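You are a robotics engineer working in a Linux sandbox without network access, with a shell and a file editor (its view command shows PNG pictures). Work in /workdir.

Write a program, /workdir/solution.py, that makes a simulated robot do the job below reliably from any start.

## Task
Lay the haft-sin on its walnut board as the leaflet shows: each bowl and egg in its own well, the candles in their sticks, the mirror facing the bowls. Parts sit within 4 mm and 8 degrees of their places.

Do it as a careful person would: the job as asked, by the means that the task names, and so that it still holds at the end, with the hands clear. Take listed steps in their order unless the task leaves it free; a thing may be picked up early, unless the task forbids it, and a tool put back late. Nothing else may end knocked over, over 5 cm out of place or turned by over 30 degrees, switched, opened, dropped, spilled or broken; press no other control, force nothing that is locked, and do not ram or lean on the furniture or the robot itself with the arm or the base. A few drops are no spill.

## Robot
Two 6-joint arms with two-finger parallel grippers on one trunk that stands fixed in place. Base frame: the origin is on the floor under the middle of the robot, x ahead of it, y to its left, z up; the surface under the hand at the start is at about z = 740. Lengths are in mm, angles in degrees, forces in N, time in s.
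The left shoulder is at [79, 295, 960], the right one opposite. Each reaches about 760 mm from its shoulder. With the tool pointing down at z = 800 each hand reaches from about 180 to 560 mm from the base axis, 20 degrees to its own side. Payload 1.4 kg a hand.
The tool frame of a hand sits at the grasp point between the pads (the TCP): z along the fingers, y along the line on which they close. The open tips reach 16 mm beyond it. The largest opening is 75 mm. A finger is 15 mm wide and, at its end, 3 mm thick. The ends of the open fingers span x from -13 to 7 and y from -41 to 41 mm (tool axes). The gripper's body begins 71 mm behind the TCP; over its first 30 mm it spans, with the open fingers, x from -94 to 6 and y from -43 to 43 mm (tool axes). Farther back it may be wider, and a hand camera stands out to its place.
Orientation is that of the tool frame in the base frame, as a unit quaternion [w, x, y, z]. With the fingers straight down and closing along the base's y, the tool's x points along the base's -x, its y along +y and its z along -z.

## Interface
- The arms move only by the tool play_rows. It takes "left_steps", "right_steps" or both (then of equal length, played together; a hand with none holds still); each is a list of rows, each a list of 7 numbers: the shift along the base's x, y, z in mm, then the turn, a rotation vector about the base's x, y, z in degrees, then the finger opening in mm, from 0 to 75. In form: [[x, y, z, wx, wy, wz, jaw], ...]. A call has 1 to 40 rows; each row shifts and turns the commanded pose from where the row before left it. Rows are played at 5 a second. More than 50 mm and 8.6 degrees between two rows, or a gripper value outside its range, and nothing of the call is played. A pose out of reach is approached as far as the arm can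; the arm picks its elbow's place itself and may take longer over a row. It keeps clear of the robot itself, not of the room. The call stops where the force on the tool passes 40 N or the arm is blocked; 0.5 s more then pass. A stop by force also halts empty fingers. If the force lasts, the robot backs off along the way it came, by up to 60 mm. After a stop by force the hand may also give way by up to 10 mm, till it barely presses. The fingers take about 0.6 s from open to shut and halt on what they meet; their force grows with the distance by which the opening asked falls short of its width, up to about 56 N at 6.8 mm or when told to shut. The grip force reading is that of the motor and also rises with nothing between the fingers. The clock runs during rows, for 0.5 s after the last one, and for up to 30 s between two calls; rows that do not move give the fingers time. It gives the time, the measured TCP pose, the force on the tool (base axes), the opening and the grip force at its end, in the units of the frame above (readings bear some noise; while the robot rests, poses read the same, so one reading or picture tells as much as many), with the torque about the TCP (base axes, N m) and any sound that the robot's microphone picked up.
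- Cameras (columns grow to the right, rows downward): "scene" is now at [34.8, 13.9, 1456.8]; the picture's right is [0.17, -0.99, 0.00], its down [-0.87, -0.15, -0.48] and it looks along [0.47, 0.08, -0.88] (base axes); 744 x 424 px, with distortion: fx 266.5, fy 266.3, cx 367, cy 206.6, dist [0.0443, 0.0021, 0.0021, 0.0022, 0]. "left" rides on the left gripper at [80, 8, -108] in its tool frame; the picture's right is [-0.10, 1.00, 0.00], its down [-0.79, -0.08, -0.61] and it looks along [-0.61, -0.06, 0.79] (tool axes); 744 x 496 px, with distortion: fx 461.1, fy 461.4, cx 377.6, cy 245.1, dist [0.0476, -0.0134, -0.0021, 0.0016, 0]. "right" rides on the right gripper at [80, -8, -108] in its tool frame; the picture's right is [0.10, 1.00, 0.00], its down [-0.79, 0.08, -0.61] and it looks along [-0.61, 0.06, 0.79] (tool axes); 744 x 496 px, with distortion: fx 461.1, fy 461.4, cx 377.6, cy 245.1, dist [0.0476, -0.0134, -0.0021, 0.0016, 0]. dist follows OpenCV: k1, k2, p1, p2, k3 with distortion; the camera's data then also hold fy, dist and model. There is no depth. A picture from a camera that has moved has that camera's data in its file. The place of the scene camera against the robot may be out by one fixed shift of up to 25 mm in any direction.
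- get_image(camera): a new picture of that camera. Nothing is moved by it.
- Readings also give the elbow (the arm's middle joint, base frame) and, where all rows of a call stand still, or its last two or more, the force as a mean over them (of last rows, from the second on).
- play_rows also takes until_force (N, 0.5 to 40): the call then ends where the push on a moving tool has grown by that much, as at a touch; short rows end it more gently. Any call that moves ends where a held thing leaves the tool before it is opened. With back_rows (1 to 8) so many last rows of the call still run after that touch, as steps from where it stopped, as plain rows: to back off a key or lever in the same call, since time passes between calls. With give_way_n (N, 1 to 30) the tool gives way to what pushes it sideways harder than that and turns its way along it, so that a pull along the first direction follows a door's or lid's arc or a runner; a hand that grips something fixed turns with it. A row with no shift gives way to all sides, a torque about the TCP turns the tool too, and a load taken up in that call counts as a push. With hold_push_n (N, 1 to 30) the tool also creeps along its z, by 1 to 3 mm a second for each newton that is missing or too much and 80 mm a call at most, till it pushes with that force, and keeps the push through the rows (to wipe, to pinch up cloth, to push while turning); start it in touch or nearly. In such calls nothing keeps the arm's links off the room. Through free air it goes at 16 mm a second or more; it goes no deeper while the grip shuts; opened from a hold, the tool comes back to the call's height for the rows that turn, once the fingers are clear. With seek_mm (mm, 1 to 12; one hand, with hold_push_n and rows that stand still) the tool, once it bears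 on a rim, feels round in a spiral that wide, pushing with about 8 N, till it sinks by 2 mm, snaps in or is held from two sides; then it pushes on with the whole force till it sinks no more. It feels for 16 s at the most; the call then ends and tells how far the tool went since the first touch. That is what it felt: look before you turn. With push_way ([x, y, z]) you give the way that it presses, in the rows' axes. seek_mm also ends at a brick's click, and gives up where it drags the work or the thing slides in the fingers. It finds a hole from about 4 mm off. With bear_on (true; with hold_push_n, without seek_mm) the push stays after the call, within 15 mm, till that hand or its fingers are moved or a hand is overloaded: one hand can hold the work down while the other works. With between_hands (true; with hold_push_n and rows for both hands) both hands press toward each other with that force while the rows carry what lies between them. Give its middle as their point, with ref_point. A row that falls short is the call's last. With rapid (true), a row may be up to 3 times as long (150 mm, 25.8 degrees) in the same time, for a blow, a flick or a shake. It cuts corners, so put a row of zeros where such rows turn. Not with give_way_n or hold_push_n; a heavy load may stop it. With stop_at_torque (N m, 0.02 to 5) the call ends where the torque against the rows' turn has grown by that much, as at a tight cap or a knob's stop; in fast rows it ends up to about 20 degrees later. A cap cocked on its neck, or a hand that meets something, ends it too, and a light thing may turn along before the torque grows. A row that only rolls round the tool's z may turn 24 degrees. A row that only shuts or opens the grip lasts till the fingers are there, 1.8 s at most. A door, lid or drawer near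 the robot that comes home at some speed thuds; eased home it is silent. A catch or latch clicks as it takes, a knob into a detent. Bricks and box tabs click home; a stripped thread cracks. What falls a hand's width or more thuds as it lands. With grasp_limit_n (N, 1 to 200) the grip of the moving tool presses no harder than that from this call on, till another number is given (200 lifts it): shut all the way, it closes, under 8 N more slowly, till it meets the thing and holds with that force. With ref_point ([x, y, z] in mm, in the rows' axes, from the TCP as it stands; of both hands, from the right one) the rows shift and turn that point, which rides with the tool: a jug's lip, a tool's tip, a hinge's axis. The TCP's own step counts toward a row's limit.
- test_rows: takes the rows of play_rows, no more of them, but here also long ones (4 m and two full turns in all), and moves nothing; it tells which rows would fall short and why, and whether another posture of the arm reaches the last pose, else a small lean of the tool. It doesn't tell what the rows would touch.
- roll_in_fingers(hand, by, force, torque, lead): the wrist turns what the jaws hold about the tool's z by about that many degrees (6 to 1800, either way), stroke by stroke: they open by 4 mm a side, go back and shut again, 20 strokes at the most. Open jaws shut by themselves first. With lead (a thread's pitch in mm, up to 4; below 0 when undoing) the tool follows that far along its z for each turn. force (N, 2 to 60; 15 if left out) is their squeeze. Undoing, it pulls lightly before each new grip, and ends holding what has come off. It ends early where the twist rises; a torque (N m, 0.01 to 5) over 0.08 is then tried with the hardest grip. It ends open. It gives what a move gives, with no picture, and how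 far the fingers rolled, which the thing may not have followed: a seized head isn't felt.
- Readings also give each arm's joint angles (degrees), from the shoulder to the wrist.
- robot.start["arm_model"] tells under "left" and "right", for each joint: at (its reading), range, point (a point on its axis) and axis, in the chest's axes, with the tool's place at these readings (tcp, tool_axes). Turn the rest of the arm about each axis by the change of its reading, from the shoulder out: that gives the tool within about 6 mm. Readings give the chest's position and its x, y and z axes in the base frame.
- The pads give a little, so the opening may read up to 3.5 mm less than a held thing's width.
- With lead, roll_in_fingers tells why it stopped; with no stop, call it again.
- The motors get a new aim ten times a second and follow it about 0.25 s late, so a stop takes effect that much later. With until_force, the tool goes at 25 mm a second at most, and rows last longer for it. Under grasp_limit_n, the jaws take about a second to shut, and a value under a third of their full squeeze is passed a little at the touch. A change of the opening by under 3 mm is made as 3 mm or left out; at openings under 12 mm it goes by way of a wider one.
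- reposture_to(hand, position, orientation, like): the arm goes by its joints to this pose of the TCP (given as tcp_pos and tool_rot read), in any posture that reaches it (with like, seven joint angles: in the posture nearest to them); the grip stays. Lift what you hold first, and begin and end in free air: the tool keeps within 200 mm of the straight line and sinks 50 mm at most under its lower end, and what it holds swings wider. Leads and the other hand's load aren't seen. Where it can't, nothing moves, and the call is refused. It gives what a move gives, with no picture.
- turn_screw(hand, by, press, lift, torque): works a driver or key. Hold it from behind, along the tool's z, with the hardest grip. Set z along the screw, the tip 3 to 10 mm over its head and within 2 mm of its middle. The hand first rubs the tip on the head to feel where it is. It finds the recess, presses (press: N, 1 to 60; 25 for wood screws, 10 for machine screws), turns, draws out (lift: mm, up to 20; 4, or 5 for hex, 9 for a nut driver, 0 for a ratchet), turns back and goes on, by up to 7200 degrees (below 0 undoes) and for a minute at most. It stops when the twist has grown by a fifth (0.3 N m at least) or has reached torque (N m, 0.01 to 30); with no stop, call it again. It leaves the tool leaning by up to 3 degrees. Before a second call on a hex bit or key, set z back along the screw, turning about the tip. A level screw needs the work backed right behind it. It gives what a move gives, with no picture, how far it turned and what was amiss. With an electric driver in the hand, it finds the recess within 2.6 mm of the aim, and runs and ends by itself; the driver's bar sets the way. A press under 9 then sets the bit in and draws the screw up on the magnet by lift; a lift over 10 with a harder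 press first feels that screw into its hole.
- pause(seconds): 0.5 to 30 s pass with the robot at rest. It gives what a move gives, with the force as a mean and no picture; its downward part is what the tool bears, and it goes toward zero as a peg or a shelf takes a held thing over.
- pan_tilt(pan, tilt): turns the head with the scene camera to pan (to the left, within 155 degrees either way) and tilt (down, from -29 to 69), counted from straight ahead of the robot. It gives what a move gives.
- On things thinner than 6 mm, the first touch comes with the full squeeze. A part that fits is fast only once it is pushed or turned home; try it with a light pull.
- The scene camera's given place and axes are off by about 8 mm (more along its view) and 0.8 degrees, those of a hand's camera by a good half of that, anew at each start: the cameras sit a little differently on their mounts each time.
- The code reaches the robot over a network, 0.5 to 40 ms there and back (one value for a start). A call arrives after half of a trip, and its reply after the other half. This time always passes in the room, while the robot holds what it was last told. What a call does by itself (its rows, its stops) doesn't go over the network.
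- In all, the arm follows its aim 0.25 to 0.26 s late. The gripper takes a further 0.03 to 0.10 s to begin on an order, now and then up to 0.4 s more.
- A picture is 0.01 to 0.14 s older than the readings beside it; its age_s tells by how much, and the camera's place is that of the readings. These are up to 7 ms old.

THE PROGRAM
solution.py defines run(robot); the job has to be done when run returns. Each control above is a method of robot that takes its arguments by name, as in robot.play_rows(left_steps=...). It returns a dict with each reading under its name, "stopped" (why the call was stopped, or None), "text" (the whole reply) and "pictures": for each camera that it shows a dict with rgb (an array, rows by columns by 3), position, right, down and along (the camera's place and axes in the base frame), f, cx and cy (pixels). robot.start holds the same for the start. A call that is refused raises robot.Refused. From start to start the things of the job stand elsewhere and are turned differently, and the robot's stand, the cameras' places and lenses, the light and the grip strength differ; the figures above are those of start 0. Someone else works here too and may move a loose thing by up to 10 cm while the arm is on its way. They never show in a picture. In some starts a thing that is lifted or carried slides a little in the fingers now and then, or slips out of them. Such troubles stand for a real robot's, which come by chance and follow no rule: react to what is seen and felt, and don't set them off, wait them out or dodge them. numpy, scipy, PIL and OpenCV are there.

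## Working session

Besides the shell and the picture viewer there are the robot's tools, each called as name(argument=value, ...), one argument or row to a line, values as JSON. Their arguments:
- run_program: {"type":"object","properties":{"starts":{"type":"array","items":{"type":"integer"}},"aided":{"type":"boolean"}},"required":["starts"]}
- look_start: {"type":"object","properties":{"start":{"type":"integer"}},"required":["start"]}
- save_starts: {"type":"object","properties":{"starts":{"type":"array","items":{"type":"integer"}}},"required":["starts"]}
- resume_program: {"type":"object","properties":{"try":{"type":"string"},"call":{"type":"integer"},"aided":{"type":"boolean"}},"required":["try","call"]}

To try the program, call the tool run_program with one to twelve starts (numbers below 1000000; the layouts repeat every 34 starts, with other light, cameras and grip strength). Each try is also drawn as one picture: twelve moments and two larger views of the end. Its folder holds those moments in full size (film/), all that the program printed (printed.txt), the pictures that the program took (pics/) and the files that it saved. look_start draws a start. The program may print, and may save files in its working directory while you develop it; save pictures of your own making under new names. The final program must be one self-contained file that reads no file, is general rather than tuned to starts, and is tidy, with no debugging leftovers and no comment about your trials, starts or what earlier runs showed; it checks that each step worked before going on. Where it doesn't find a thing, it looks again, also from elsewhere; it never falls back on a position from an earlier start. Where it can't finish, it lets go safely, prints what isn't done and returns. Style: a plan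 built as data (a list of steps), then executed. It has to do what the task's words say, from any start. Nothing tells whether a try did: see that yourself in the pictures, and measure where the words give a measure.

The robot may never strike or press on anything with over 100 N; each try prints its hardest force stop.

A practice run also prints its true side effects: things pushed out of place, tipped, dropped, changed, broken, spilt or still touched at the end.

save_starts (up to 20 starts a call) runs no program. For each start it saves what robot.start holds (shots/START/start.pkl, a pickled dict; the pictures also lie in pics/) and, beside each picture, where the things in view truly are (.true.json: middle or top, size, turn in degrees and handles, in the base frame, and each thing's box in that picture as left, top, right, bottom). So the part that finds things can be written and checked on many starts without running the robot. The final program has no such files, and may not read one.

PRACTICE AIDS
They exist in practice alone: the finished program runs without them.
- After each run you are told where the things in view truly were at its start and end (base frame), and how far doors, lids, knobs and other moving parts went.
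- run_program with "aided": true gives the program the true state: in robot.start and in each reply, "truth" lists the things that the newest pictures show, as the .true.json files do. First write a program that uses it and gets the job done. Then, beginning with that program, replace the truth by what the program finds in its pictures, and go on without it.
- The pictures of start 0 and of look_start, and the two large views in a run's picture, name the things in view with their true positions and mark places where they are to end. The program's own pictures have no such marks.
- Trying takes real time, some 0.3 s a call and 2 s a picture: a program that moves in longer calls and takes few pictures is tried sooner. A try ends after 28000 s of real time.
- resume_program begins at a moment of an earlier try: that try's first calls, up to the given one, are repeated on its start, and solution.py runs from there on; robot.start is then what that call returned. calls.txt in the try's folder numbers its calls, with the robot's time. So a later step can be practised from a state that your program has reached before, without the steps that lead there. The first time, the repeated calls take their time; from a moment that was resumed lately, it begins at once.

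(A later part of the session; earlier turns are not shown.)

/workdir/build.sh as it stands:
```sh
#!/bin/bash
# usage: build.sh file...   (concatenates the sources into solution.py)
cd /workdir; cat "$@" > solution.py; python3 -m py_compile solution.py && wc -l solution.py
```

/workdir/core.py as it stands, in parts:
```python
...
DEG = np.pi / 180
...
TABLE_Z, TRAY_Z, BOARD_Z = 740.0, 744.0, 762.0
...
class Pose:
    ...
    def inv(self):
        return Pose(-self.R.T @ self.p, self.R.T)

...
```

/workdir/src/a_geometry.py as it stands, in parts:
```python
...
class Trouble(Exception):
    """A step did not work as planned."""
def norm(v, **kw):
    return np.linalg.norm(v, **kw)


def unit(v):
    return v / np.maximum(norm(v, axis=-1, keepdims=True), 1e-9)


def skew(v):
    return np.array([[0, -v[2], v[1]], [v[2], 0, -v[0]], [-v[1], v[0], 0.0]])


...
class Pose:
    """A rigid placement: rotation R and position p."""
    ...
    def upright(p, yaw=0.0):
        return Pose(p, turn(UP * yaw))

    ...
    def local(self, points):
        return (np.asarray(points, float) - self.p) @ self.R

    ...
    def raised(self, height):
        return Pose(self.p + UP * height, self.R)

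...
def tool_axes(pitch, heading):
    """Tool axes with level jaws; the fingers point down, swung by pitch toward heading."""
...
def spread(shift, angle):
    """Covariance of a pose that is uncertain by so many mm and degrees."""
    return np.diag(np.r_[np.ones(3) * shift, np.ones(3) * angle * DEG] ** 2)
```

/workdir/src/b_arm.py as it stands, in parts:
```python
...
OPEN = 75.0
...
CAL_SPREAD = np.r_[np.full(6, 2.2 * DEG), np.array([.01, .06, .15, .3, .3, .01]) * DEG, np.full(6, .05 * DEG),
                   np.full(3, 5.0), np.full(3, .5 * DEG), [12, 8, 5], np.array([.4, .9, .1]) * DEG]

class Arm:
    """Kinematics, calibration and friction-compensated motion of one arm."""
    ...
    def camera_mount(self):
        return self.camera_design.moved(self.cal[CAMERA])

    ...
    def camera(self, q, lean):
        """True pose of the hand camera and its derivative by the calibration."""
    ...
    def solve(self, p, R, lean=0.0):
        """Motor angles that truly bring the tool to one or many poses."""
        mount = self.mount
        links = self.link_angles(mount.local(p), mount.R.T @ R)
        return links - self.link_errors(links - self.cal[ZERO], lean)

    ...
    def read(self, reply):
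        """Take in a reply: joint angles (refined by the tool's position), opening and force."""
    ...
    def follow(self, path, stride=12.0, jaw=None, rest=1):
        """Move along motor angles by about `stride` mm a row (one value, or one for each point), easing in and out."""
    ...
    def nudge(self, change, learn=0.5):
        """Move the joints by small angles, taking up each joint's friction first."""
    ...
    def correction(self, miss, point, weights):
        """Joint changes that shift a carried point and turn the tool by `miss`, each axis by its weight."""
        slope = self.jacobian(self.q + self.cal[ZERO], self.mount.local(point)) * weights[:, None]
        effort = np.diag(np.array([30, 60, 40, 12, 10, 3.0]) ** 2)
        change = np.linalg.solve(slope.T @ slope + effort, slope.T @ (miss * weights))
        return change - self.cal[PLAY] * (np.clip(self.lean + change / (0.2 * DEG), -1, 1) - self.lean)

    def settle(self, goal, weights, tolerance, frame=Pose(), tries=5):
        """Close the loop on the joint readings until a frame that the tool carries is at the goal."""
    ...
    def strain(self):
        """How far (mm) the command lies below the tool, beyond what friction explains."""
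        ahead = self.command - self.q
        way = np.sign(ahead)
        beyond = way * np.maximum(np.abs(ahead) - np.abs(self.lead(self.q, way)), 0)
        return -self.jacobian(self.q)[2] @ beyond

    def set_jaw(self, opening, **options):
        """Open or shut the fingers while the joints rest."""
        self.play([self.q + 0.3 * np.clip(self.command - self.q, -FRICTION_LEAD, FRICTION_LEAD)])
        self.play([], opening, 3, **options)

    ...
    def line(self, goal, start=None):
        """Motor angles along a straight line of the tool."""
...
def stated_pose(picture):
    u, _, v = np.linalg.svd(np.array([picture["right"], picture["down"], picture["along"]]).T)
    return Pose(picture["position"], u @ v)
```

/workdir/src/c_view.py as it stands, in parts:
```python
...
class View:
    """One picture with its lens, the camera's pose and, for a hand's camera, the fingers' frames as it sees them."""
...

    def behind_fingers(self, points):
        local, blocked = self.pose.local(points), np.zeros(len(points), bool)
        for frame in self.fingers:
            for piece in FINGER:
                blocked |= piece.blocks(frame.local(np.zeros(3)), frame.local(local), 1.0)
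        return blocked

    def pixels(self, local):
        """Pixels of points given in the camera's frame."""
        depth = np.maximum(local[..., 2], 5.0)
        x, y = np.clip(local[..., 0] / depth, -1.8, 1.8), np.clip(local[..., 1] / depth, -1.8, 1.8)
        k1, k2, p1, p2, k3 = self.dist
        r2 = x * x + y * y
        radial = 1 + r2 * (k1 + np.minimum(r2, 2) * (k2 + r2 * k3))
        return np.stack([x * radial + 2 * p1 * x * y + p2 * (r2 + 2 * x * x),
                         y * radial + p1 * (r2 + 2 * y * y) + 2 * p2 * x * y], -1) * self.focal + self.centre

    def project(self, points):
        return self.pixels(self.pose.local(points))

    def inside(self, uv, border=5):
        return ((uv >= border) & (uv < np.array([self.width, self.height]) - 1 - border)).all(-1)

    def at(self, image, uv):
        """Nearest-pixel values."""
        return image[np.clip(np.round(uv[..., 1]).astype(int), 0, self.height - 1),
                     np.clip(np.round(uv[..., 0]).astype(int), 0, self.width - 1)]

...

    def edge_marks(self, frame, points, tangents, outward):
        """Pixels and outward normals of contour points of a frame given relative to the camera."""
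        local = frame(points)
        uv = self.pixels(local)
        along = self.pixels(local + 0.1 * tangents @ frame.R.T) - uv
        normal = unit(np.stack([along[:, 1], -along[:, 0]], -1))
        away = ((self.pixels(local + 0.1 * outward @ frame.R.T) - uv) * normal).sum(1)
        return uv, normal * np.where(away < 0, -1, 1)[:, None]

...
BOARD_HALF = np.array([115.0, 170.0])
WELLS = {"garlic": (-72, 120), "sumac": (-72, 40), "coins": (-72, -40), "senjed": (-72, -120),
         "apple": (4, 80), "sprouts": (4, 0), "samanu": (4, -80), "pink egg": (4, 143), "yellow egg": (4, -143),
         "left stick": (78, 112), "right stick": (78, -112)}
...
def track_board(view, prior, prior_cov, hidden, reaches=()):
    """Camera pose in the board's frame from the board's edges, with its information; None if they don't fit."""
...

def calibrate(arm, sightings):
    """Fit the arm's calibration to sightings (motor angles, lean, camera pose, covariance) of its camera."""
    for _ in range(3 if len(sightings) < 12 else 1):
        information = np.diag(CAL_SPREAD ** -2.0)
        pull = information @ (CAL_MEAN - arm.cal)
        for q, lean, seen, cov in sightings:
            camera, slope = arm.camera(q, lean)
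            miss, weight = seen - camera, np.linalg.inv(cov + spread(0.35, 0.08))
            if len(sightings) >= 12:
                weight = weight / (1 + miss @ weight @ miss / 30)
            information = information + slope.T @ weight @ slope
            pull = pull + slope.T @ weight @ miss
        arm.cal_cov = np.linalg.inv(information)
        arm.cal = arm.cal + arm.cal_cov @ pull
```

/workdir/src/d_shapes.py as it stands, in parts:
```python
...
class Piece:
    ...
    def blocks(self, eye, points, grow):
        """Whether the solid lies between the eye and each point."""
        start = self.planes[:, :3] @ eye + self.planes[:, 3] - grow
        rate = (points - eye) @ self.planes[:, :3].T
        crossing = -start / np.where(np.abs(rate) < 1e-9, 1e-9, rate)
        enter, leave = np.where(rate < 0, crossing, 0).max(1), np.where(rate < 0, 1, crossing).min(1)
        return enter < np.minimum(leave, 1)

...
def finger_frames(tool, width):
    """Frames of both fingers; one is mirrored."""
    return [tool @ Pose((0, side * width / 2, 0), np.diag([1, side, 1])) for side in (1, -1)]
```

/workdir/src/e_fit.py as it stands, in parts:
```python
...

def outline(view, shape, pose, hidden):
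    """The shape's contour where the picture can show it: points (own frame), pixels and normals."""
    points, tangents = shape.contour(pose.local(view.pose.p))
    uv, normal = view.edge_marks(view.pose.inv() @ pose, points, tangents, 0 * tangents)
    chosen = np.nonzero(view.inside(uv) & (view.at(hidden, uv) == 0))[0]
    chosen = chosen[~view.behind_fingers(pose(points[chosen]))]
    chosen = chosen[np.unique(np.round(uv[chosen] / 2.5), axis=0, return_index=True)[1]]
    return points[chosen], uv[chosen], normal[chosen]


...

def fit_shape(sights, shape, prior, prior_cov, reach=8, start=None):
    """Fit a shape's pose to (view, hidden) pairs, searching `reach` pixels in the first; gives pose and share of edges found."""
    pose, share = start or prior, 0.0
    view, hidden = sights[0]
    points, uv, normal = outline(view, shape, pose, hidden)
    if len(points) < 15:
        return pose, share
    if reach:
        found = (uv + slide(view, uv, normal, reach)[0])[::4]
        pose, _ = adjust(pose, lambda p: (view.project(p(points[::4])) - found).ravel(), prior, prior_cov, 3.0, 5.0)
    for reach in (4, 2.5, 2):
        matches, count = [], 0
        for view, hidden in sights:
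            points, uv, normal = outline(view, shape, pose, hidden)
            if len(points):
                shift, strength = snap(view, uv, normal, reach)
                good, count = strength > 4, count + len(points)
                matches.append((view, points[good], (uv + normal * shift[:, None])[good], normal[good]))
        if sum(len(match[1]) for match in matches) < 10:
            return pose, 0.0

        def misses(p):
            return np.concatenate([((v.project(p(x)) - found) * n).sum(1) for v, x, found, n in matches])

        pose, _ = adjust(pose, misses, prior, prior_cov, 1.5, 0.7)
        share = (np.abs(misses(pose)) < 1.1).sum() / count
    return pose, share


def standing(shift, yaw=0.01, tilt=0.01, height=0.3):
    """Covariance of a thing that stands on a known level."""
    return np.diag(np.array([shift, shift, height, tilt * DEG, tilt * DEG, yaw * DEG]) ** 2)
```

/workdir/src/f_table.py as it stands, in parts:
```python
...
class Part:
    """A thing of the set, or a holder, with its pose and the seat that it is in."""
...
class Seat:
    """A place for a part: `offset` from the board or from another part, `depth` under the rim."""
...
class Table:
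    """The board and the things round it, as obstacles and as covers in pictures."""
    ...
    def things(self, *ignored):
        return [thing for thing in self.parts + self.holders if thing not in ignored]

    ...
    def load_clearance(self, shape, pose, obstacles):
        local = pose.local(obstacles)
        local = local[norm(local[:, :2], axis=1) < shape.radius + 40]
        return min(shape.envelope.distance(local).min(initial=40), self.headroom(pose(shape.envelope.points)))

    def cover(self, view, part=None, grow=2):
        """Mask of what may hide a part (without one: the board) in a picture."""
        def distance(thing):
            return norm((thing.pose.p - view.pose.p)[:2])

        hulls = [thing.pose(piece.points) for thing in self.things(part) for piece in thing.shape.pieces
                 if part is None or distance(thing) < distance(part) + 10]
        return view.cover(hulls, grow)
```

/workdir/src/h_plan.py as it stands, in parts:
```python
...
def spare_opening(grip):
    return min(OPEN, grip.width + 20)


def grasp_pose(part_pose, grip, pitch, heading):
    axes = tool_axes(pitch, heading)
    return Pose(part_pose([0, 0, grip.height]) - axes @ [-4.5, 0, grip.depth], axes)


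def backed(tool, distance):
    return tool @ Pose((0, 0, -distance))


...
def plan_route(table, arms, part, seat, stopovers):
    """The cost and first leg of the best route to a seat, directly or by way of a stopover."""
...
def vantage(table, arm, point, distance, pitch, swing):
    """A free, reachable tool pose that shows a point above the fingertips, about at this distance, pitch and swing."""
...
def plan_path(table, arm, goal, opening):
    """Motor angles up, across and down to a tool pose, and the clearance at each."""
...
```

```bash
cd /workdir; python3 - <<'E'
p='/workdir/src/e_fit.py';s=open(p).read()
s=s.replace('def outline(view, shape, pose, hidden):','def outline(view, shape, pose, others):')
s=s.replace('''    chosen = np.nonzero(view.inside(uv) & (view.at(hidden, uv) == 0))[0]
    chosen = chosen[~view.behind_fingers(pose(points[chosen]))]
    chosen = chosen[np.unique(np.round(uv[chosen] / 2.5), axis=0, return_index=True)[1]]
''','''    chosen = np.nonzero(view.inside(uv))[0]
    chosen = chosen[np.unique(np.round(uv[chosen] / 2.5), axis=0, return_index=True)[1]]
    chosen = chosen[~view.hides(pose(points[chosen]), others)]
''')
s=s.replace('''def fit_shape(sights, shape, prior, prior_cov, reach=8, start=None):
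    """Fit a shape's pose to (view, hidden) pairs, searching `reach` pixels in the first; gives pose and share of edges found."""
    pose, share = start or prior, 0.0
    view, hidden = sights[0]
    points, uv, normal = outline(view, shape, pose, hidden)''','''def fit_shape(views, shape, prior, prior_cov, others, reach=8, start=None):
    """Fit a shape's pose to pictures, searching `reach` pixels in the first; gives the pose and the share of edges found."""
    pose, share, view = start or prior, 0.0, views[0]
    points, uv, normal = outline(view, shape, pose, others)''')
s=s.replace('''        for view, hidden in sights:
            points, uv, normal = outline(view, shape, pose, hidden)''','''        for view in views:
            points, uv, normal = outline(view, shape, pose, others)''')
s+='''

def gripped(tool, pose, shift, angle):
    """Covariance of a held part that may have slid and swung between the pads by so many mm and degrees."""
    carry = np.kron(np.eye(2), tool.R)
    carry[:3, 3:] = -skew(pose.p - tool.p) @ tool.R
    return carry @ np.diag(np.array([shift, 0.6, shift, 0.7 * DEG, angle * DEG, 0.7 * DEG]) ** 2) @ carry.T


'''
open(p,'w').write(s)
p='/workdir/src/c_view.py';s=open(p).read()
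a=s.index('    def behind_fingers');b=s.index('    def pixels')
s=s[:a]+'''    def hides(self, points, things):
        """Which points lie behind the fingers or behind one of these things."""
        blocked, eye = np.zeros(len(points), bool), self.pose.p
        solids = [(self.pose @ frame, FINGER) for frame in self.fingers]
        for thing in things:
            middle = thing.pose([0, 0, thing.shape.height / 2]) - eye
            aside = norm(np.cross(unit(points - eye), middle), axis=1)
            if (aside < np.hypot(thing.shape.height / 2, thing.shape.radius)).any():
                solids.append((thing.pose, thing.shape.pieces))
        for frame, pieces in solids:
            for piece in pieces:
                blocked |= piece.blocks(frame.local(eye), frame.local(points), 1.0)
        return blocked

'''+s[b:]
a=s.index('    def cover(');b=s.index('    def edge_marks')
s=s[:a]+'''    def cover(self, things, grow):
        """Mask of the pixels that the fingers and these things take up."""
        mask = np.zeros((self.height, self.width), np.uint8)
        hulls = [frame(piece.points) for frame in self.fingers for piece in FINGER]
        hulls += [np.vstack([frame(FINGER[-1].points[FINGER[-1].points[:, 2] < -45]) for frame in self.fingers])] if hulls else []
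        hulls += [self.pose.local(thing.pose(piece.points)) for thing in things for piece in thing.shape.pieces]
        for hull in hulls:
            if (hull[:, 2] > 10).sum() > 2:
                uv = np.round(self.pixels(hull[hull[:, 2] > 10])).astype(np.int32)
                cv2.fillConvexPoly(mask, cv2.convexHull(uv), 1)
        return cv2.dilate(mask, np.ones((2 * grow + 1, 2 * grow + 1), np.uint8))

'''+s[b:]
s=s.replace('''def calibrate(arm, sightings):
    """Fit the arm's calibration to sightings (motor angles, lean, camera pose, covariance) of its camera."""
''','''def search_board(view, around, span, hidden):
    """The board's pose within `span` mm of a point, from its pattern of labels and wells, and how well that matches."""
    grain, best = 3.0, (-1, None)
    offsets = np.arange(-span - 180, span + 181, grain)
    grid = np.stack([*np.meshgrid(offsets, offsets, indexing="ij"), np.zeros((len(offsets),) * 2)], -1)
    x, y = np.meshgrid(np.arange(-123, 124, grain), np.arange(-177, 178, grain), indexing="ij")
    pattern = 0.4 * ((np.abs(x) > BOARD_HALF[0]) | (np.abs(y) > BOARD_HALF[1])) * (x > -100)
    for name, (a, b) in WELLS.items():
        pattern = pattern + ((np.abs(x - a + 32) < 6) & (np.abs(y - b) < 28)) * (" " not in name)
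    pattern = cv2.GaussianBlur(pattern.astype(np.float32), (0, 0), 1.0)
    light = cv2.GaussianBlur(view.log[..., 1], (0, 0), 1.0)
    for yaw in np.arange(-24, 25, 2) * DEG:
        frame = Pose.upright([*around[:2], BOARD_Z], yaw)
        uv = view.project(frame(grid)).astype(np.float32)
        top, shown = cv2.remap(light, uv, None, cv2.INTER_LINEAR), np.float32(view.inside(uv) & (view.at(hidden, uv) == 0))
        detail = (top - cv2.blur(top * shown, (13, 13)) / (cv2.blur(shown, (13, 13)) + 1e-3)) * shown
        match = cv2.matchTemplate(np.clip(detail, -0.4, 0.8), pattern - cv2.blur(pattern, (13, 13)), cv2.TM_CCOEFF_NORMED)
        i, j = np.unravel_index(match.argmax(), match.shape)
        if match[i, j] > best[0]:
            best = (match[i, j], frame @ Pose((offsets[i] - x[0, 0], offsets[j] - y[0, 0], 0)))
    return best[::-1]


def calibrate(arm):
    """Fit the arm's calibration to the sightings (motor angles, lean, camera pose, covariance) of its camera."""
    sightings = arm.sightings
''')
open(p,'w').write(s)
p='/workdir/src/f_table.py';s=open(p).read()
s=s[:s.index('    def cover(')]+'\n'
open(p,'w').write(s)
p='/workdir/src/b_arm.py';s=open(p).read()
s=s.replace('[12, 8, 5], np.array([.4, .9, .1])','[20, 20, 5], np.array([.4, .9, .5])')
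open(p,'w').write(s)
E
cat > src/i_job.py <<'E'
# ---------------------------------------------------------------- looking and moving

# Views of the board for calibration: board point (y toward the arm's side), distance, pitch, swing.
BOARD_VIEWS = [((-40, 0), 430, 0, 0), ((30, -60), 310, 25, -20), ((-60, 90), 280, 0, 25),
               ((-20, 20), 280, 38, 10), ((50, 60), 310, 15, -45), ((-20, 0), 215, 20, 0)]
# Views of the tray on the arm's side, in the same terms.
TRAY_VIEWS = [((-70, 300), 370, 0, 0), ((60, 270), 350, 15, 15), ((50, 370), 350, 15, -20)]
GRIP_FORCE = 35
TIGHT = np.array([1, 1, 0.3, 30, 30, 45])


class Job:
    def __init__(self, robot):
        self.robot = robot
        self.arms = [Arm(robot, "left"), Arm(robot, "right")]
        self.table, self.busy = None, None

    def park(self, arm):
        goal = Pose([230, 500 * arm.side, 990], tool_axes(10 * DEG, 45 * DEG * arm.side))
        if self.table:
            self.travel(arm, goal, OPEN)
        else:
            arm.follow(np.linspace(arm.q, arm.solve(goal.p, goal.R), 10)[1:], 45, OPEN)
        self.busy = None

    def travel(self, arm, goal, jaw=None):
        """Go to a tool pose round the obstacles, once the other arm is out of the way."""
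        if self.busy not in (arm, None):
            self.park(self.busy)
        self.busy = arm
        opening = arm.load_width if arm.load else max(arm.width, jaw or 0)
        path, gaps = plan_path(self.table, arm, goal, opening)
        arm.follow(path, np.clip(1.2 * gaps, 10, 45), jaw)

    def picture(self, arm):
        arm.drift = Pose()
        picture = self.robot.get_image(camera=arm.name)["pictures"][arm.name]
        if arm.load:
            arm.load.pose = arm.pose() @ arm.hold
        return View(picture, arm.camera(arm.q, arm.lean)[0], finger_frames(arm.camera_mount.inv(), arm.width))

    def look(self, arm, tag=None):
        """A picture from a hand; where it shows the board, the arm's calibration is corrected by it."""
        view, board = self.picture(arm), self.table.pose
        slope = arm.camera(arm.q, arm.lean)[1]
        axes = np.kron(np.eye(2), board.R)
        cov = axes.T @ (slope @ arm.cal_cov @ slope.T + spread(0.45, 0.12)) @ axes
        hidden, prior = view.cover(self.table.things(), 5), board.inv() @ view.pose
        if not arm.sightings:
            found, match = search_board(view, board.p, 120, hidden)
            print("search", arm.name, match, (found - board)[[0, 1, 5]])  # dbg
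            prior, cov = found.inv() @ view.pose, spread(25, 5)
        seen = None
        for reaches in ((), (14,)) if len(arm.sightings) > 5 else ((50, 14),):
            seen = seen or track_board(view, prior, 2 * cov, hidden, reaches)
        view.predicted = view.pose  # dbg
        if seen:
            view.pose = board @ seen[0]
            own_cov = axes @ np.linalg.inv(seen[1] + np.linalg.inv(spread(30, 5))) @ axes.T
            arm.sightings.append((arm.q, arm.lean, view.pose, own_cov))
            calibrate(arm)
            arm.drift = view.pose @ arm.camera(arm.q, arm.lean)[0].inv()
            if arm.load:
                arm.load.pose = arm.pose() @ arm.hold
        view.on_board = bool(seen)
        record(self, arm, view, tag, seen)  # dbg
        return view

    def look_at(self, arm, point, distance, pitch, swing):
        self.travel(arm, vantage(self.table, arm, point, distance, pitch, swing), None if arm.load else OPEN)
        return self.look(arm, "at")

    def prepare(self):
        """Find the board, calibrate both arms on it, and find the parts."""
        for arm in self.arms:
            self.park(arm)
        picture = self.robot.get_image(camera="scene")["pictures"]["scene"]
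        view = View(picture, stated_pose(picture))
        record(self, None, view, "scene", None)  # dbg
        pose, match = search_board(view, [450, 0], 300, view.cover([], 0))
        print("board", pose.p, pose.yaw / DEG, match)  # dbg
        self.table = Table(pose)
        views = []
        for arm in self.arms:
            for (x, y), distance, pitch, swing in BOARD_VIEWS + TRAY_VIEWS:
                views.append(self.look_at(arm, pose([x, y * arm.side, 0]), distance, pitch, swing * arm.side))
        survey(self, views)

    def refit(self, view, part, shift, reach):
        """Measure a standing part anew; false if it isn't about where it was."""
        yaw = 0.01 if GRIPS[part.kind][0].headings is None else shift
        pose, share = fit_shape([view], part.shape, part.pose, standing(shift, yaw), self.table.things(part), reach)
        note("refit", part.kind, pose - part.pose, share)  # dbg
        if share < 0.4:
            return False
        for holder in self.table.holders:
            if norm(holder.pose.p - part.pose.p) < 5:
                holder.pose = pose
        part.pose = pose
        return True

    def measure_hold(self, arm, view):
        part, tool = arm.load, arm.pose()
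        pose, share = fit_shape([view], part.shape, part.pose, gripped(tool, part.pose, 2, 3), self.table.things(part), 10)
        note("hold", part.kind, np.kron(np.eye(2), tool.R.T) @ (pose - part.pose), share)  # dbg
        part.pose, arm.hold = pose, tool.inv() @ pose

    def pick(self, part, leg):
        arm, grip = leg.arm, leg.grip
        offset = leg.pick_heading - part.pose.yaw
        for _ in range(3):
            goal = grasp_pose(part.pose, grip, leg.pitch, part.pose.yaw + offset)
            self.travel(arm, backed(goal, APPROACH), spare_opening(grip))
            if not self.refit(self.look(arm, "pre " + part.kind), part, 6, 30):
                raise Trouble("the part has gone")
            if norm(grasp_pose(part.pose, grip, leg.pitch, part.pose.yaw + offset).p - goal.p) < 10:
                break
        goal = grasp_pose(part.pose, grip, leg.pitch, part.pose.yaw + offset)
        arm.follow(arm.line(backed(goal, 25)) [:-1].tolist() + arm.line(backed(goal, 3), backed(goal, 25)).tolist(), 12)
        error = arm.settle(goal, np.array([1, 1, 1, 30, 30, 40 if grip.headings else 8]), 1.3)
        arm.set_jaw(0, grasp_limit_n=GRIP_FORCE)
        note("grasp", part.kind, arm.pose() - goal, error, arm.width)  # dbg
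        if abs(arm.width + 1 - grip.width) > 4:
            raise Trouble("the grip missed")
        if grip.headings is None:
            part.pose = Pose.upright(part.pose.p, leg.pick_heading)
        arm.load, arm.load_width, arm.hold, part.seat = part, grip.width, arm.pose().inv() @ part.pose, None
        view, tool = self.look(arm, "grip " + part.kind), arm.pose()
        cov = standing(1.5, 1.5 if grip.headings else 0.01, 0.7, 0.5)
        pose, share = fit_shape([view], part.shape, part.pose, cov, self.table.things(part), 8)
        note("gripped", part.kind, np.kron(np.eye(2), tool.R.T) @ (pose - part.pose), share)  # dbg
        arm.hold = tool.inv() @ pose
        arm.follow(arm.line(tool.raised(30)), 8)

    def place(self, leg):
        arm, seat, part = leg.arm, leg.seat, leg.arm.load
        turned = leg.place_heading - seat.pose.yaw + (arm.hold.inv().R[:2, 1] @ [0, 0])
        jaws = arm.hold.inv().R[:, 1]
        turned = leg.place_heading - np.arctan2(-jaws[0], jaws[1]) - seat.pose.yaw
        round_part = leg.grip.headings is None
        spin = Pose.upright((0, 0, 0), turned if round_part else np.round(turned / np.pi) * np.pi)
        weights = TIGHT * [1, 1, 1, 1, 1, 0.2 if round_part else 1]
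        self.travel(arm, (seat.pose @ spin).raised(seat.depth + 12) @ arm.hold.inv())
        for attempt in range(6):
            view = self.look(arm, "hover " + seat.name)
            self.measure_hold(arm, view)
            if seat.base is not self.table:
                self.refit(view, seat.base, 1.0, 6)
            goal = seat.pose @ spin
            for height in (6, 3):
                now = arm.pose() @ arm.hold
                if now.p[2] - goal.p[2] - seat.depth > height + 1:
                    arm.nudge(arm.correction(goal.raised(seat.depth + height) - now, now.p, weights + [0, 0, 0.7, 0, 0, 0]))
            arm.settle(goal.raised(seat.depth + 2), weights, 0.75, arm.hold, 6)
            note("aimed", seat.name, arm.pose() @ arm.hold - goal, arm.strain())  # dbg
            for k in range(14):
                now = arm.pose() @ arm.hold
                height = now.p[2] - goal.p[2]
                if height < -0.5 or arm.strain() > 10:
                    break
                miss = (goal - now) * (k == 0) * 0.7
                miss[2] = -4
                arm.nudge(arm.correction(miss, now.p, weights + [0, 0, 0.7, 0, 0, 0]), 0)
                note("  down", "", arm.pose() @ arm.hold - goal, arm.strain(), *arm.force)  # dbg
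            if height < max(seat.depth - 4, 3):
                break
            self.look(arm, "stuck " + seat.name)  # dbg
            arm.follow(arm.line(arm.pose().raised(7)), 4)
        self.measure_hold(arm, self.look(arm, "seated " + seat.name))
        arm.set_jaw(min(OPEN, leg.grip.width + 16))
        part.pose, part.seat, arm.load = goal, seat, None
        arm.follow(arm.line(backed(arm.pose(), APPROACH)), 12)
        view = self.look(arm, "left " + seat.name)
        self.refit(view, part, 1.5, 10)

    def seat_for(self, step):
        name, kind, base, offset, depth = step
        base = self.table if base is None else next(p for p in self.table.parts if p.seat and p.seat.name == base)
        return Seat(name, base, Pose(offset), depth)

    def stopovers(self, part, seat):
        if part.kind == "mirror":
            return []
        if part.kind == "candle":
            taken = [p.seat.base for p in self.table.parts if p.seat] + [seat.base]
            return [Seat("stopover", p, Pose((0, 0, 50)), 18) for p in self.table.parts if p.kind == "stick" and p not in taken]
        spots = [Seat("stopover", self.table, Pose((x, y, 0)), 0) for x in (-38, -72) for y in (0, 80, -80)]
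        obstacles = self.table.obstacles(part)
        return [s for s in spots if self.table.load_clearance(part.shape, s.pose.raised(10), obstacles) > 8]

    def carry_out(self, step):
        seat = self.seat_for(step)
        for _ in range(3):
            loose = [p for p in self.table.parts if p.kind == step[1] and (p.seat is None or p.seat.name == "stopover")]
            routes = [(*plan_route(self.table, self.arms, p, seat, self.stopovers(p, seat)), p) for p in loose]
            cost, leg, part = min(routes, key=lambda route: route[0])
            print("==", seat.name, leg.arm.name, round(leg.pitch / DEG), round(leg.pick_heading / DEG), leg.seat.name, round(leg.place_heading / DEG), round(cost))  # dbg
            self.pick(part, leg)
            self.place(leg)
            if leg.seat is seat:
                return


# ---------------------------------------------------------------- the plan

def in_well(name, kind=None):
    return name, kind or name, None, (*WELLS[name], -8), 8


# The leaflet's steps: the place's name, the kind of part, what it stands in (None: the board), where, and how deep.
PLAN = [in_well("left stick", "stick"), in_well("right stick", "stick"), ("foot", "foot", None, (81.5, 0, -8), 8),
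        ("left candle", "candle", "left stick", (0, 0, 50), 18), ("right candle", "candle", "right stick", (0, 0, 50), 18),
        ("mirror", "mirror", "foot", (0, 0, 7), 16.5),
        in_well("apple"), in_well("sprouts"), in_well("samanu"), in_well("pink egg"), in_well("yellow egg"),
        in_well("garlic"), in_well("sumac"), in_well("coins"), in_well("senjed")]


def run(robot):
    job = Job(robot)
    job.prepare()
    for step in PLAN:
        job.carry_out(step)
    job.park(job.busy)
E
cat > dbg.py <<'E'


import pickle, traceback, time
np.set_printoptions(precision=1, suppress=True, linewidth=200)
LOG = []
STATE = {}
KIND = {'garlic bowl': 'garlic', 'sumac bowl': 'sumac', 'coin bowl': 'coins', 'oleaster bowl': 'senjed', 'apple bowl': 'apple', 'sprout bowl': 'sprouts', 'pudding bowl': 'samanu', 'pink painted egg ornament': 'pink egg', 'yellow painted egg ornament': 'yellow egg', 'brass candlestick': 'stick', 'red candle': 'candle', 'brass mirror foot': 'foot', 'arched mirror': 'mirror'}
def note(what, name, d=None, *more):
    print(what, name, *([] if d is None else [d[:3], d[3:] / DEG]), *[round(float(m), 2) if not isinstance(m, str) else m for m in more])
def record(job, arm, view, tag, seen):
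    pic = STATE['reply']['pictures'][arm.name if arm else 'scene']
    P = lambda p: (p.p, p.R)
    LOG.append(dict(cam=arm.name if arm else 'scene', tag=tag, pic={k: x for k, x in pic.items() if k != 'rgb'}, p=view.pose.p, R=view.pose.R, fingers=[P(f) for f in view.fingers],
        truth=STATE['reply'].get('truth'), tracked=bool(seen), board=job.table and P(job.table.pose), things=job.table and [(t.kind, *P(t.pose)) for t in job.table.things()],
        load=arm and arm.load and job.table.things().index(arm.load), tool=arm and P(arm.pose()), q=arm and arm.q, lean=arm and arm.lean, width=arm and arm.width, call=STATE['calls']))
    if arm: note(f'#{len(LOG)-1} c{STATE["calls"]}', tag, *([view.pose - view.predicted, seen[2]] if seen else []))
class Spy:
    def __init__(s, robot): s.r = robot; STATE['calls'] = 0; STATE['play'] = []
    def __getattr__(s, n):
        f = getattr(s.r, n)
        if n in ('start', 'Refused') or not callable(f): return f
        def g(**k):
            STATE['calls'] += 1; r = f(**k)
            if n == 'get_image': STATE['reply'] = r
            else:
                STATE['time'] = r.get('time_s')
                STATE['play'].append((STATE['calls'], n, k, {a: b for a, b in r.items() if a not in ('pictures', 'truth')}))
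                if r.get('stopped'): print('STOPPED', STATE['calls'], r['stopped'])
                for key in r:
                    if 'sound' in key and r[key]: print('SOUND', STATE['calls'], r[key])
            return r
        return g
if 'survey' not in globals():
    def survey(job, views):
        T = []
        for e in LOG:
            for t in e['truth']:
                if not any(u['name'] == t['name'] and norm(np.subtract(u['centre'], t['centre'])) < 3 for u in T): T.append(t)
        B = [t for t in T if 'board' in t['name']][0]
        to = job.table.pose @ Pose.upright(np.array(B['centre']) + [0, 0, 11], (B['yaw'] + 90) * DEG).inv()
        for t in T:
            if t['name'] in KIND:
                k = KIND[t['name']]; pose = to @ Pose.upright([*t['centre'][:2], 744], (t['yaw'] + 90) * DEG)
                job.table.parts.append(Part(k, pose))
                if k in ('candle', 'mirror'): job.table.holders.append(Part(k + ' holder', pose))
_run = run
def run(robot):
    try: _run(Spy(robot))
    except Exception: print(traceback.format_exc())
    finally:
        pickle.dump(dict(log=LOG, play=STATE['play']), open('log.pkl', 'wb')); print('calls', STATE['calls'], 'pics', len(LOG), 'time', STATE.get('time'), 'cpu', round(time.process_time()))
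        print('.\n' * 3)
E
cat > t.py <<'E'
from dv import *
for s in range(0,34):
    st=pickle.load(open(f'shots/{s}/start.pkl','rb'));pic=st['pictures']['scene'];v=View(pic,stated_pose(pic))
    j=json.load(open(f'shots/{s}/pics/000_scene.true.json'));B=[t for t in j if 'board' in t['name']][0]
    p,m=search_board(v,[450,0],300,v.cover([],0));print(s,(p.p[:2]-B['centre'][:2]).round(),round(p.yaw/DEG-B['yaw']-90),round(m,2),end=' | ')
E
python3 t.py; ./build.sh src/*.py dbg.py
```

```text
1294 solution.pyTraceback (most recent call last):
  File "/workdir/t.py", line 4, in <module>
    j=json.load(open(f'shots/{s}/pics/000_scene.true.json'));B=[t for t in j if 'board' in t['name']][0]
                                                                                           ~^^^^^^^^
TypeError: string indices must be integers, not 'str'
```

```bash
cd /workdir; sed -i "s/B=\[t for t in j if/B=[t for t in j['things'] if/" t.py; python3 t.py
```

```text
0 [21. 18.] 0 0.62 | 1 [17.  7.] 1 0.63 | 2 [ 6. -8.] 0 0.64 | 3 [21.  7.] 0 0.6 | 4 [8. 7.] -1 0.66 | 5 [ 17. -12.] -1 0.61 | 6 [ 6. 19.] -1 0.52 | 7 [12.  5.] 1 0.57 | 8 [ 9. -4.] -1 0.63 | 9 [11. -8.] 0 0.58 | 10 [26. -0.] 1 0.56 | 11 [11.  2.] 0 0.7 | 12 [21. 14.] 0 0.66 | 13 [-11.  -4.] 2 0.71 | 14 [ 14. -11.] -2 0.54 | 15 [-0.  7.] 0 0.58 | 16 [23. -6.] 0 0.52 | 17 [14. 19.] 0 0.55 | 18 [13. 14.] 1 0.61 | 19 [ 7. -1.] 1 0.64 | 20 [-2.  3.] -1 0.63 | 21 [ 6. -5.] 0 0.62 | 22 [2. 7.] 0 0.66 | 23 [25. 16.] 1 0.52 | 24 [-2. -3.] 0 0.53 | 25 [ 6. 23.] -1 0.66 | 26 [15.  9.] 1 0.58 | 27 [17. -3.] 2 0.68 | 28 [23. -8.] 0 0.61 | 29 [-1. -4.] 0 0.68 | 30 [-10.  12.] 0 0.6 | 31 [ 38. -17.] -1 0.64 | 32 [4. 5.] 1 0.61 | 33 [ 5. 12.] 0 0.62 | 
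```

run_program(
  starts=[33,0,2],
  aided=true,
)

```text
start 33: the program ran to its end; ended at 400 s after 323 calls; force stops 0; side effects: none; picture: runs/008_start33/film.png
truly, at the start (base frame, mm): walnut haft-sin board middle [415.0, -14.0, 751.0], turned -92.0 degrees; garlic bowl middle [338.0, 262.0, 772.0], turned -90.0 degrees; sumac bowl middle [420.0, 383.0, 764.0], turned -90.0 degrees; coin bowl middle [502.0, 262.0, 766.0], turned -90.0 degrees; oleaster bowl middle [338.0, 348.0, 768.0], turned -90.0 degrees; apple bowl middle [420.0, 227.0, 779.0], turned -90.0 degrees; sprout bowl middle [502.0, 348.0, 774.0], turned -90.0 degrees; pudding bowl middle [420.0, 305.0, 762.0], turned -90.0 degrees; pink painted egg ornament middle [337.0, -375.0, 776.0], turned -90.0 degrees; brass candlestick middle [415.0, -247.0, 778.0], turned -90.0 degrees; red candle middle [495.0, -245.0, 786.0], turned -90.0 degrees; yellow painted egg ornament middle [337.0, -275.0, 776.0], turned -90.0 degrees; brass candlestick middle [395.0, -400.0, 778.0], turned 21.0 degrees; red candle middle [495.0, -405.0, 786.0], turned -90.0 degrees; brass mirror foot middle [415.0, -325.0, 756.0], turned -90.0 degrees; arched mirror middle [508.0, -325.0, 801.0], turned -90.0 degrees
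truly, at the end (base frame, mm): walnut haft-sin board middle [415.0, -14.0, 751.0], turned -92.0 degrees; garlic bowl middle [338.0, 262.0, 772.0], turned -90.0 degrees; sumac bowl middle [420.0, 383.0, 764.0], turned -90.0 degrees; coin bowl middle [502.0, 262.0, 766.0], turned -90.0 degrees; oleaster bowl middle [338.0, 348.0, 768.0], turned -90.0 degrees; apple bowl middle [422.0, 66.0, 789.0], turned -42.0 degrees; sprout bowl middle [493.0, 382.0, 774.0], turned -90.0 degrees; pudding bowl middle [420.0, 305.0, 762.0], turned -90.0 degrees; pink painted egg ornament middle [337.0, -375.0, 776.0], turned -90.0 degrees; brass candlestick middle [497.0, 94.0, 788.0], turned -58.0 degrees; red candle middle [496.0, 93.0, 857.0], turned -56.0 degrees; yellow painted egg ornament middle [337.0, -275.0, 776.0], turned -90.0 degrees; brass candlestick middle [489.0, -130.0, 788.0], turned 60.0 degrees; red candle middle [489.0, -130.0, 850.0], turned -65.0 degrees; brass mirror foot middle [483.0, -21.0, 774.0], turned -93.0 degrees; arched mirror middle [564.0, -24.0, 758.0], turned -92.0 degrees
.1] 0.64
grasp mirror [0.1 0.2 0.3] [-0.  -0.5 -0. ] 0.8 57.7
#58 c264 grip mirror
gripped mirror [-1.4  0.3 -0.5] [-0.   0.3 -0.3] 0.59
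#59 c267 hover mirror
hold mirror [-0.1  0.   0.5] [-0.  -0.3 -0. ] 0.57
refit foot [1.4 1.5 0.2] [-0.   0.  -0.2] 0.3
aimed mirror [ 1.8  1.1 20.2] [ 0.  -0.2 -0. ] 17.75
#60 c275 stuck mirror
#61 c277 hover mirror
hold mirror [-0.4  0.   0.6] [-0.1 -0.5 -0.1] 0.6
refit foot [0.9 1.6 0.2] [-0.   0.  -0.4] 0.29
aimed mirror [ 3.4  1.9 20. ] [ 0.3 -0.5 -0. ] 0.0
  down  [-1.8 -1.2  8.3] [-0.3  0.6 -0. ] 0.0 -0.1 0.0 0.7
  down  [-1.7 -1.1  6.5] [-0.3  0.6 -0.1] 1.11 0.7 -0.9 5.9
  down  [-1.5 -1.   6.3] [-0.3  0.6 -0.1] 4.84 0.6 -0.3 6.5
  down  [-1.4 -0.8  6. ] [-0.3  0.5 -0.1] 8.64 0.8 0.0 8.7
  down  [-1.  -0.6  5.6] [-0.2  0.4 -0.1] 12.44 1.7 1.4 12.1
#62 c291 seated mirror
hold mirror [-0.6 -0.   0.1] [-0.  -0.7 -0.1] 0.59
#63 c295 left mirror
refit mirror [2.2 1.3 0.2] [-0.   0.  -1.2] 0.28
== apple left 25 -39 apple 9 3
#64 c298 pre apple [-0.8 -0.8  0. ] [ 0.1  0.1 -0.1] 236.0
refit apple [-0.9 -1.6  0.1] [ 0.  0. -0.] 0.7
grasp apple [0.3 0.4 0.6] [-0.2 -0.2 -0. ] 0.68 52.9
#65 c303 grip apple [-0.6  0.3 -0.5] [0.1 0.1 0.1] 123.0
gripped apple [-1.4 -0.6  0.4] [ 0.2  1.  -0.1] 0.79
#66 c306 hover apple [-0.8  0.7 -0.4] [ 0.2  0.1 -0. ] 112.0
hold apple [ 0.9  1.  -2.5] [-0.5 -0.3  0.1] 0.82
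aimed apple [ 0.3 -0.1 10.2] [-0.2 -0.2 -0.7] 0.18
  down  [-0.2  0.3  6.7] [-0.3 -0.4 -0.4] 2.04 0.2 -0.5 1.6
  down  [-0.6  0.3  1.8] [-0.6 -0.4  0. ] 1.59 -0.2 -0.2 0.5
  down  [-0.2  0.2  0.8] [-0.7 -0.4  0.2] 3.72 -0.7 0.1 6.1
  down  [-0.2  0.2  0.6] [-0.7 -0.4  0.2] 7.46 -1.8 0.7 8.5
  down  [-0.   0.2  0.5] [-0.7 -0.4  0.2] 11.22 -2.7 -0.2 9.7
#67 c317 seated apple [-0.4  0.4  0. ] [ 0.1  0.  -0.1] 109.0
hold apple [ 0.7  0.7 -0.1] [-0.2  1.2 -0. ] 0.51
#68 c321 left apple [-0.3  0.3 -1. ] [0.1 0.1 0.1] 113.0
refit apple [0.4 0.2 0.2] [-0.  0.  0.] 0.72
== sprouts left 20 8 sprouts 0 2
#69 c323 pre sprouts
refit sprouts [ 4.  -0.9  0. ] [ 0. -0. -0.] 0.15
Traceback (most recent call last):
  File "solution.py", line 1290, in run
    try: _run(Spy(robot))
         ~~~~^^^^^^^^^^^^
  File "solution.py", line 1241, in run
    job.carry_out(step)
    ~~~~~~~~~~~~~^^^^^^
  File "solution.py", line 1217, in carry_out
    self.pick(part, leg)
    ~~~~~~~~~^^^^^^^^^^^
  File "solution.py", line 1134, in pick
    raise Trouble("the part has gone")
<run_path>.Trouble: the part has gone

calls 323 pics 70 time 400.4 cpu 15
.
.
.

start 0: the program ran to its end; ended at 141 s after 81 calls; force stops 0; side effects: none; picture: runs/008_start0/film.png
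truly, at the start (base frame, mm): walnut haft-sin board middle [420.0, 90.0, 751.0], turned -90.0 degrees; garlic bowl middle [328.0, 362.0, 772.0], turned -81.0 degrees; sumac bowl middle [391.0, 494.0, 764.0], turned -81.0 degrees; coin bowl middle [490.0, 387.0, 766.0], turned -81.0 degrees; oleaster bowl middle [315.0, 447.0, 768.0], turned -81.0 degrees; apple bowl middle [415.0, 340.0, 779.0], turned -81.0 degrees; sprout bowl middle [473.0, 492.0, 774.0], turned -104.0 degrees; pudding bowl middle [403.0, 417.0, 762.0], turned -81.0 degrees; pink painted egg ornament middle [322.0, -264.0, 776.0], turned -92.0 degrees; brass candlestick middle [405.0, -139.0, 778.0], turned -92.0 degrees; red candle middle [485.0, -140.0, 786.0], turned -92.0 degrees; yellow painted egg ornament middle [326.0, -164.0, 776.0], turned -92.0 degrees; brass candlestick middle [399.0, -295.0, 778.0], turned -92.0 degrees; red candle middle [479.0, -300.0, 786.0], turned -92.0 degrees; brass mirror foot middle [422.0, -213.0, 756.0], turned -56.0 degrees; arched mirror middle [495.0, -221.0, 801.0], turned -92.0 degrees
truly, at the end (base frame, mm): walnut haft-sin board middle [420.0, 90.0, 751.0], turned -90.0 degrees; garlic bowl middle [328.0, 362.0, 772.0], turned -81.0 degrees; sumac bowl middle [391.0, 494.0, 764.0], turned -81.0 degrees; coin bowl middle [490.0, 387.0, 766.0], turned -81.0 degrees; oleaster bowl middle [315.0, 447.0, 768.0], turned -81.0 degrees; apple bowl middle [415.0, 340.0, 779.0], turned -81.0 degrees; sprout bowl middle [473.0, 492.0, 774.0], turned -104.0 degrees; pudding bowl middle [403.0, 417.0, 762.0], turned -81.0 degrees; pink painted egg ornament middle [322.0, -264.0, 776.0], turned -92.0 degrees; brass candlestick middle [499.0, 202.0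, 788.0], turned -55.0 degrees; red candle middle [485.0, -140.0, 786.0], turned -92.0 degrees; yellow painted egg ornament middle [326.0, -164.0, 776.0], turned -92.0 degrees; brass candlestick middle [399.0, -296.0, 778.0], turned -98.0 degrees; red candle middle [479.0, -300.0, 786.0], turned -92.0 degrees; brass mirror foot middle [422.0, -213.0, 756.0], turned -56.0 degrees; arched mirror middle [495.0, -221.0, 801.0], turned -92.0 degrees
.6 -4.8 -1.9] [-0.2 -0.  -0.1] 242.0
#12 c28 at [-0.1  3.5 -0.1] [-0.1 -0.7 -0.1] 353.0
#13 c30 at [-1.9 -3.2 -1.4] [-0.  -0.1  0. ] 400.0
#14 c32 at [ 0.4 -0.4 -0.6] [ 0.   0.3 -0.1] 367.0
#15 c34 at [-1.1  1.1  1.2] [ 0.  -0.1  0.3] 308.0
#16 c36 at [-1.1  0.7 -0.2] [ 0.1 -0.1  0.1] 294.0
#17 c38 at [-1.3 -0.6 -0.1] [-0.   0.1 -0.1] 108.0
#18 c40 at [-0.4  0.2 -0.1] [-0.   0.1 -0. ] 165.0
== left stick left 20 -49 left stick -10 0
#19 c44 pre stick
refit stick [ 1.5 -2.3  0.1] [-0. -0. -0.] 0.63
grasp stick [ -9.2  12.3 -19.4] [1.7 1.3 0.1] 9.21 25.5
#20 c53 grip stick
gripped stick [-1.2  0.9 -1.4] [ 0.1 -0.4 -0. ] 0.77
#21 c56 hover left stick [-0.8  0.3 -0.1] [-0. -0.  0.] 39.0
hold stick [-2.3 -1.2  0.3] [ 1.2 -0.2 -0.2] 0.67
aimed left stick [-0.1  0.6 10.4] [ 0.2 -0.  -0.1] 1.34
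  down  [-0.8  0.6  5.7] [0.2 0.3 0. ] 1.26 -0.6 -0.2 -0.4
  down  [-0.7  0.6  2.7] [0.2 0.4 0. ] 2.38 0.0 0.3 3.5
  down  [1.7 0.  2.3] [ 0.1 -0.1  0. ] 4.84 -0.4 -0.4 6.6
  down  [1.7 0.  1.9] [ 0.1 -0.2  0. ] 8.36 -0.7 -0.4 10.1
  down  [1.7 0.  1.4] [ 0.1 -0.2  0. ] 11.83 -2.1 0.5 11.7
#22 c66 seated left stick [-0.9 -0.2  0.9] [-0.  -0.1  0.1] 39.0
hold stick [-1.9 -0.2  3.3] [-0.   1.8  0.1] 0.78
#23 c70 left left stick [-0.6  0.1 -1.3] [-0.   0.2 -0. ] 49.0
refit stick [ 1.7 -0.3 -0.1] [-0. -0.  0.] 0.6
== right stick right 15 4 right stick 33 0
#24 c73 pre stick
refit stick [ 1.9 -0.6 -0.3] [-0. -0.  0.] 0.69
grasp stick [-0.  -0.2  0.2] [-0.   0.  -0.2] 0.29 26.7
#25 c80 grip stick
gripped stick [-1.9  0.2  0. ] [-0.2 -0.8  0.1] 0.72
STOPPED 81 stopped in row 5 (right hand): the held thing left the tool; the commanded pose is now the measured one
Traceback (most recent call last):
  File "solution.py", line 1290, in run
    try: _run(Spy(robot))
         ~~~~^^^^^^^^^^^^
  File "solution.py", line 1241, in run
    job.carry_out(step)
    ~~~~~~~~~~~~~^^^^^^
  File "solution.py", line 1217, in carry_out
    self.pick(part, leg)
    ~~~~~~~~~^^^^^^^^^^^
  File "solution.py", line 1152, in pick
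    arm.follow(arm.line(tool.raised(30)), 8)
    ~~~~~~~~~~^^^^^^^^^^^^^^^^^^^^^^^^^^^^^^
  File "solution.py", line 287, in follow
    reply = self.play(commands, jaw, rest)
  File "solution.py", line 265, in play
    raise Trouble(f"the {self.name} arm was stopped: {reply['stopped']}")
<run_path>.Trouble: the right arm was stopped: stopped in row 5 (right hand): the held thing left the tool; the commanded pose is now the measured one

calls 81 pics 26 time 141.5 cpu 5
.
.
.

start 2: the program ran to its end; ended at 252 s after 175 calls; force stops 1, the hardest at 40 N; side effects: sin foot is still touched; picture: runs/008_start2/film.png
truly, at the start (base frame, mm): walnut haft-sin board middle [516.0, 101.0, 751.0], turned -90.0 degrees; garlic bowl middle [421.0, 368.0, 772.0], turned -92.0 degrees; sumac bowl middle [508.0, 485.0, 764.0], turned -92.0 degrees; oleaster bowl middle [424.0, 454.0, 768.0], turned -92.0 degrees; apple bowl middle [501.0, 330.0, 779.0], turned -92.0 degrees; sprout bowl middle [588.0, 447.0, 774.0], turned -92.0 degrees; pudding bowl middle [505.0, 408.0, 762.0], turned -92.0 degrees; pink painted egg ornament middle [436.0, -272.0, 776.0], turned -91.0 degrees; brass candlestick middle [516.0, -145.0, 778.0], turned -91.0 degrees; red candle middle [596.0, -145.0, 786.0], turned -91.0 degrees; yellow painted egg ornament middle [438.0, -172.0, 776.0], turned -91.0 degrees; brass candlestick middle [499.0, -288.0, 778.0], turned 168.0 degrees; red candle middle [593.0, -305.0, 786.0], turned -91.0 degrees; brass mirror foot middle [515.0, -223.0, 756.0], turned -91.0 degrees; arched mirror middle [608.0, -225.0, 801.0], turned -91.0 degrees; cream bowl tray middle [505.0, 408.0, 745.0], turned -92.0 degrees
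truly, at the end (base frame, mm): walnut haft-sin board middle [516.0, 101.0, 751.0], turned -90.0 degrees; sumac bowl middle [508.0, 485.0, 764.0], turned -92.0 degrees; oleaster bowl middle [424.0, 454.0, 768.0], turned -92.0 degrees; pink painted egg ornament middle [436.0, -272.0, 776.0], turned -91.0 degrees; brass candlestick middle [595.0, 213.0, 788.0], turned -56.0 degrees; red candle middle [596.0, -145.0, 786.0], turned -91.0 degrees; yellow painted egg ornament middle [438.0, -172.0, 776.0], turned -91.0 degrees; brass candlestick middle [594.0, -10.0, 788.0], turned -164.0 degrees; red candle middle [593.0, -305.0, 786.0], turned -91.0 degrees; brass mirror foot middle [597.0, 100.0, 766.0], turned -89.0 degrees; arched mirror middle [608.0, -225.0, 801.0], turned -91.0 degrees; haft-sin leaflet middle [859.0, 71.0, 873.0], turned -86.0 degrees; cream bowl tray middle [505.0, 408.0, 745.0], turned -92.0 degrees; white candle tray middle [520.0, -223.0, 750.0], turned -91.0 degrees
.3 -0.3 -0.1] 10.4 -0.4 0.0 6.9
#36 c143 seated stopover [ 0.2 -0.6  0.1] [-0.   0.1  0. ] 197.0
hold foot [-0.3 -0.3 -0.9] [ 0.3 -1.3  0.1] 0.76
#37 c147 left stopover [ 0.5 -0.5 -1.5] [-0.   0.1 -0.1] 290.0
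refit foot [ 0.6 -2.3 -0.1] [ 0.  -0.  -0.7] 0.79
== foot left 30 -1 foot 0 8
#38 c150 pre foot [ 0.2 -0.4  0. ] [-0.1 -0.  -0. ] 237.0
refit foot [ 0.4  0.2 -0.3] [-0.  -0.  -0.2] 0.83
grasp foot [ 0.2 -0.1  0.6] [-0.4 -0.4 -0.1] 0.35 49.7
#39 c156 grip foot [-1.   0.1 -0.9] [-0.   0.2 -0.1] 158.0
gripped foot [-3.1 -0.1  0.3] [ 0.  -0.6 -0.1] 0.73
#40 c159 hover foot
hold foot [ 0.2 -0.4 -0.4] [ 0.2 -0.2  0. ] 0.88
aimed foot [-0.2  0.5  9.4] [-0.3 -0.3 -0.2] -0.89
  down  [-1.2 -0.3  7.1] [-0.4 -0.1  0.4] 1.38 -2.4 1.2 2.9
  down  [-1.4 -0.3  6.8] [-0.4 -0.1  0.4] 5.17 -3.1 1.3 5.1
  down  [-1.2 -0.2  6.5] [-0.4 -0.1  0.3] 8.88 -3.1 0.3 7.1
  down  [-1.2 -0.2  6.3] [-0.4 -0.1  0.4] 12.7 -3.0 0.7 7.6
#41 c167 stuck foot
#42 c169 hover foot
hold foot [-0.5  0.1  0.6] [-0.1 -0.2  0.1] 0.89
aimed foot [ 0.5 -0.3  9.3] [ 0.  -0.  -0.1] -0.15
  down  [ 0.2 -0.3  6.7] [-0.  0. -0.] 0.84 -0.8 0.9 2.9
  down  [ 1.2 -0.9  6.7] [-0.2 -0.2 -0. ] 4.4 -0.6 -0.2 4.9
  down  [ 1.1 -0.9  6.5] [-0.2 -0.2 -0. ] 8.16 -1.4 -0.4 6.1
STOPPED 175 stopped in row 2 (left hand): the force on the tool passed its limit at 40 N (the readings are from after the stop); the commanded pose is now the measured one
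Traceback (most recent call last):
  File "solution.py", line 1290, in run
    try: _run(Spy(robot))
         ~~~~^^^^^^^^^^^^
  File "solution.py", line 1241, in run
    job.carry_out(step)
    ~~~~~~~~~~~~~^^^^^^
  File "solution.py", line 1218, in carry_out
    self.place(leg)
    ~~~~~~~~~~^^^^^
  File "solution.py", line 1182, in place
    arm.nudge(arm.correction(miss, now.p, weights + [0, 0, 0.7, 0, 0, 0]), 0)
    ~~~~~~~~~^^^^^^^^^^^^^^^^^^^^^^^^^^^^^^^^^^^^^^^^^^^^^^^^^^^^^^^^^^^^^^^^
  File "solution.py", line 306, in nudge
    self.play([self.q + ahead + change * (way != 0) * k / rows for k in range(1, rows + 1)])
    ~~~~~~~~~^^^^^^^^^^^^^^^^^^^^^^^^^^^^^^^^^^^^^^^^^^^^^^^^^^^^^^^^^^^^^^^^^^^^^^^^^^^^^^^
  File "solution.py", line 265, in play
    raise Trouble(f"the {self.name} arm was stopped: {reply['stopped']}")
<run_path>.Trouble: the left arm was stopped: stopped in row 2 (left hand): the force on the tool passed its limit at 40 N (the readings are from after the stop); the commanded pose is now the measured one

calls 175 pics 43 time 251.9 cpu 9
.
.
.
```

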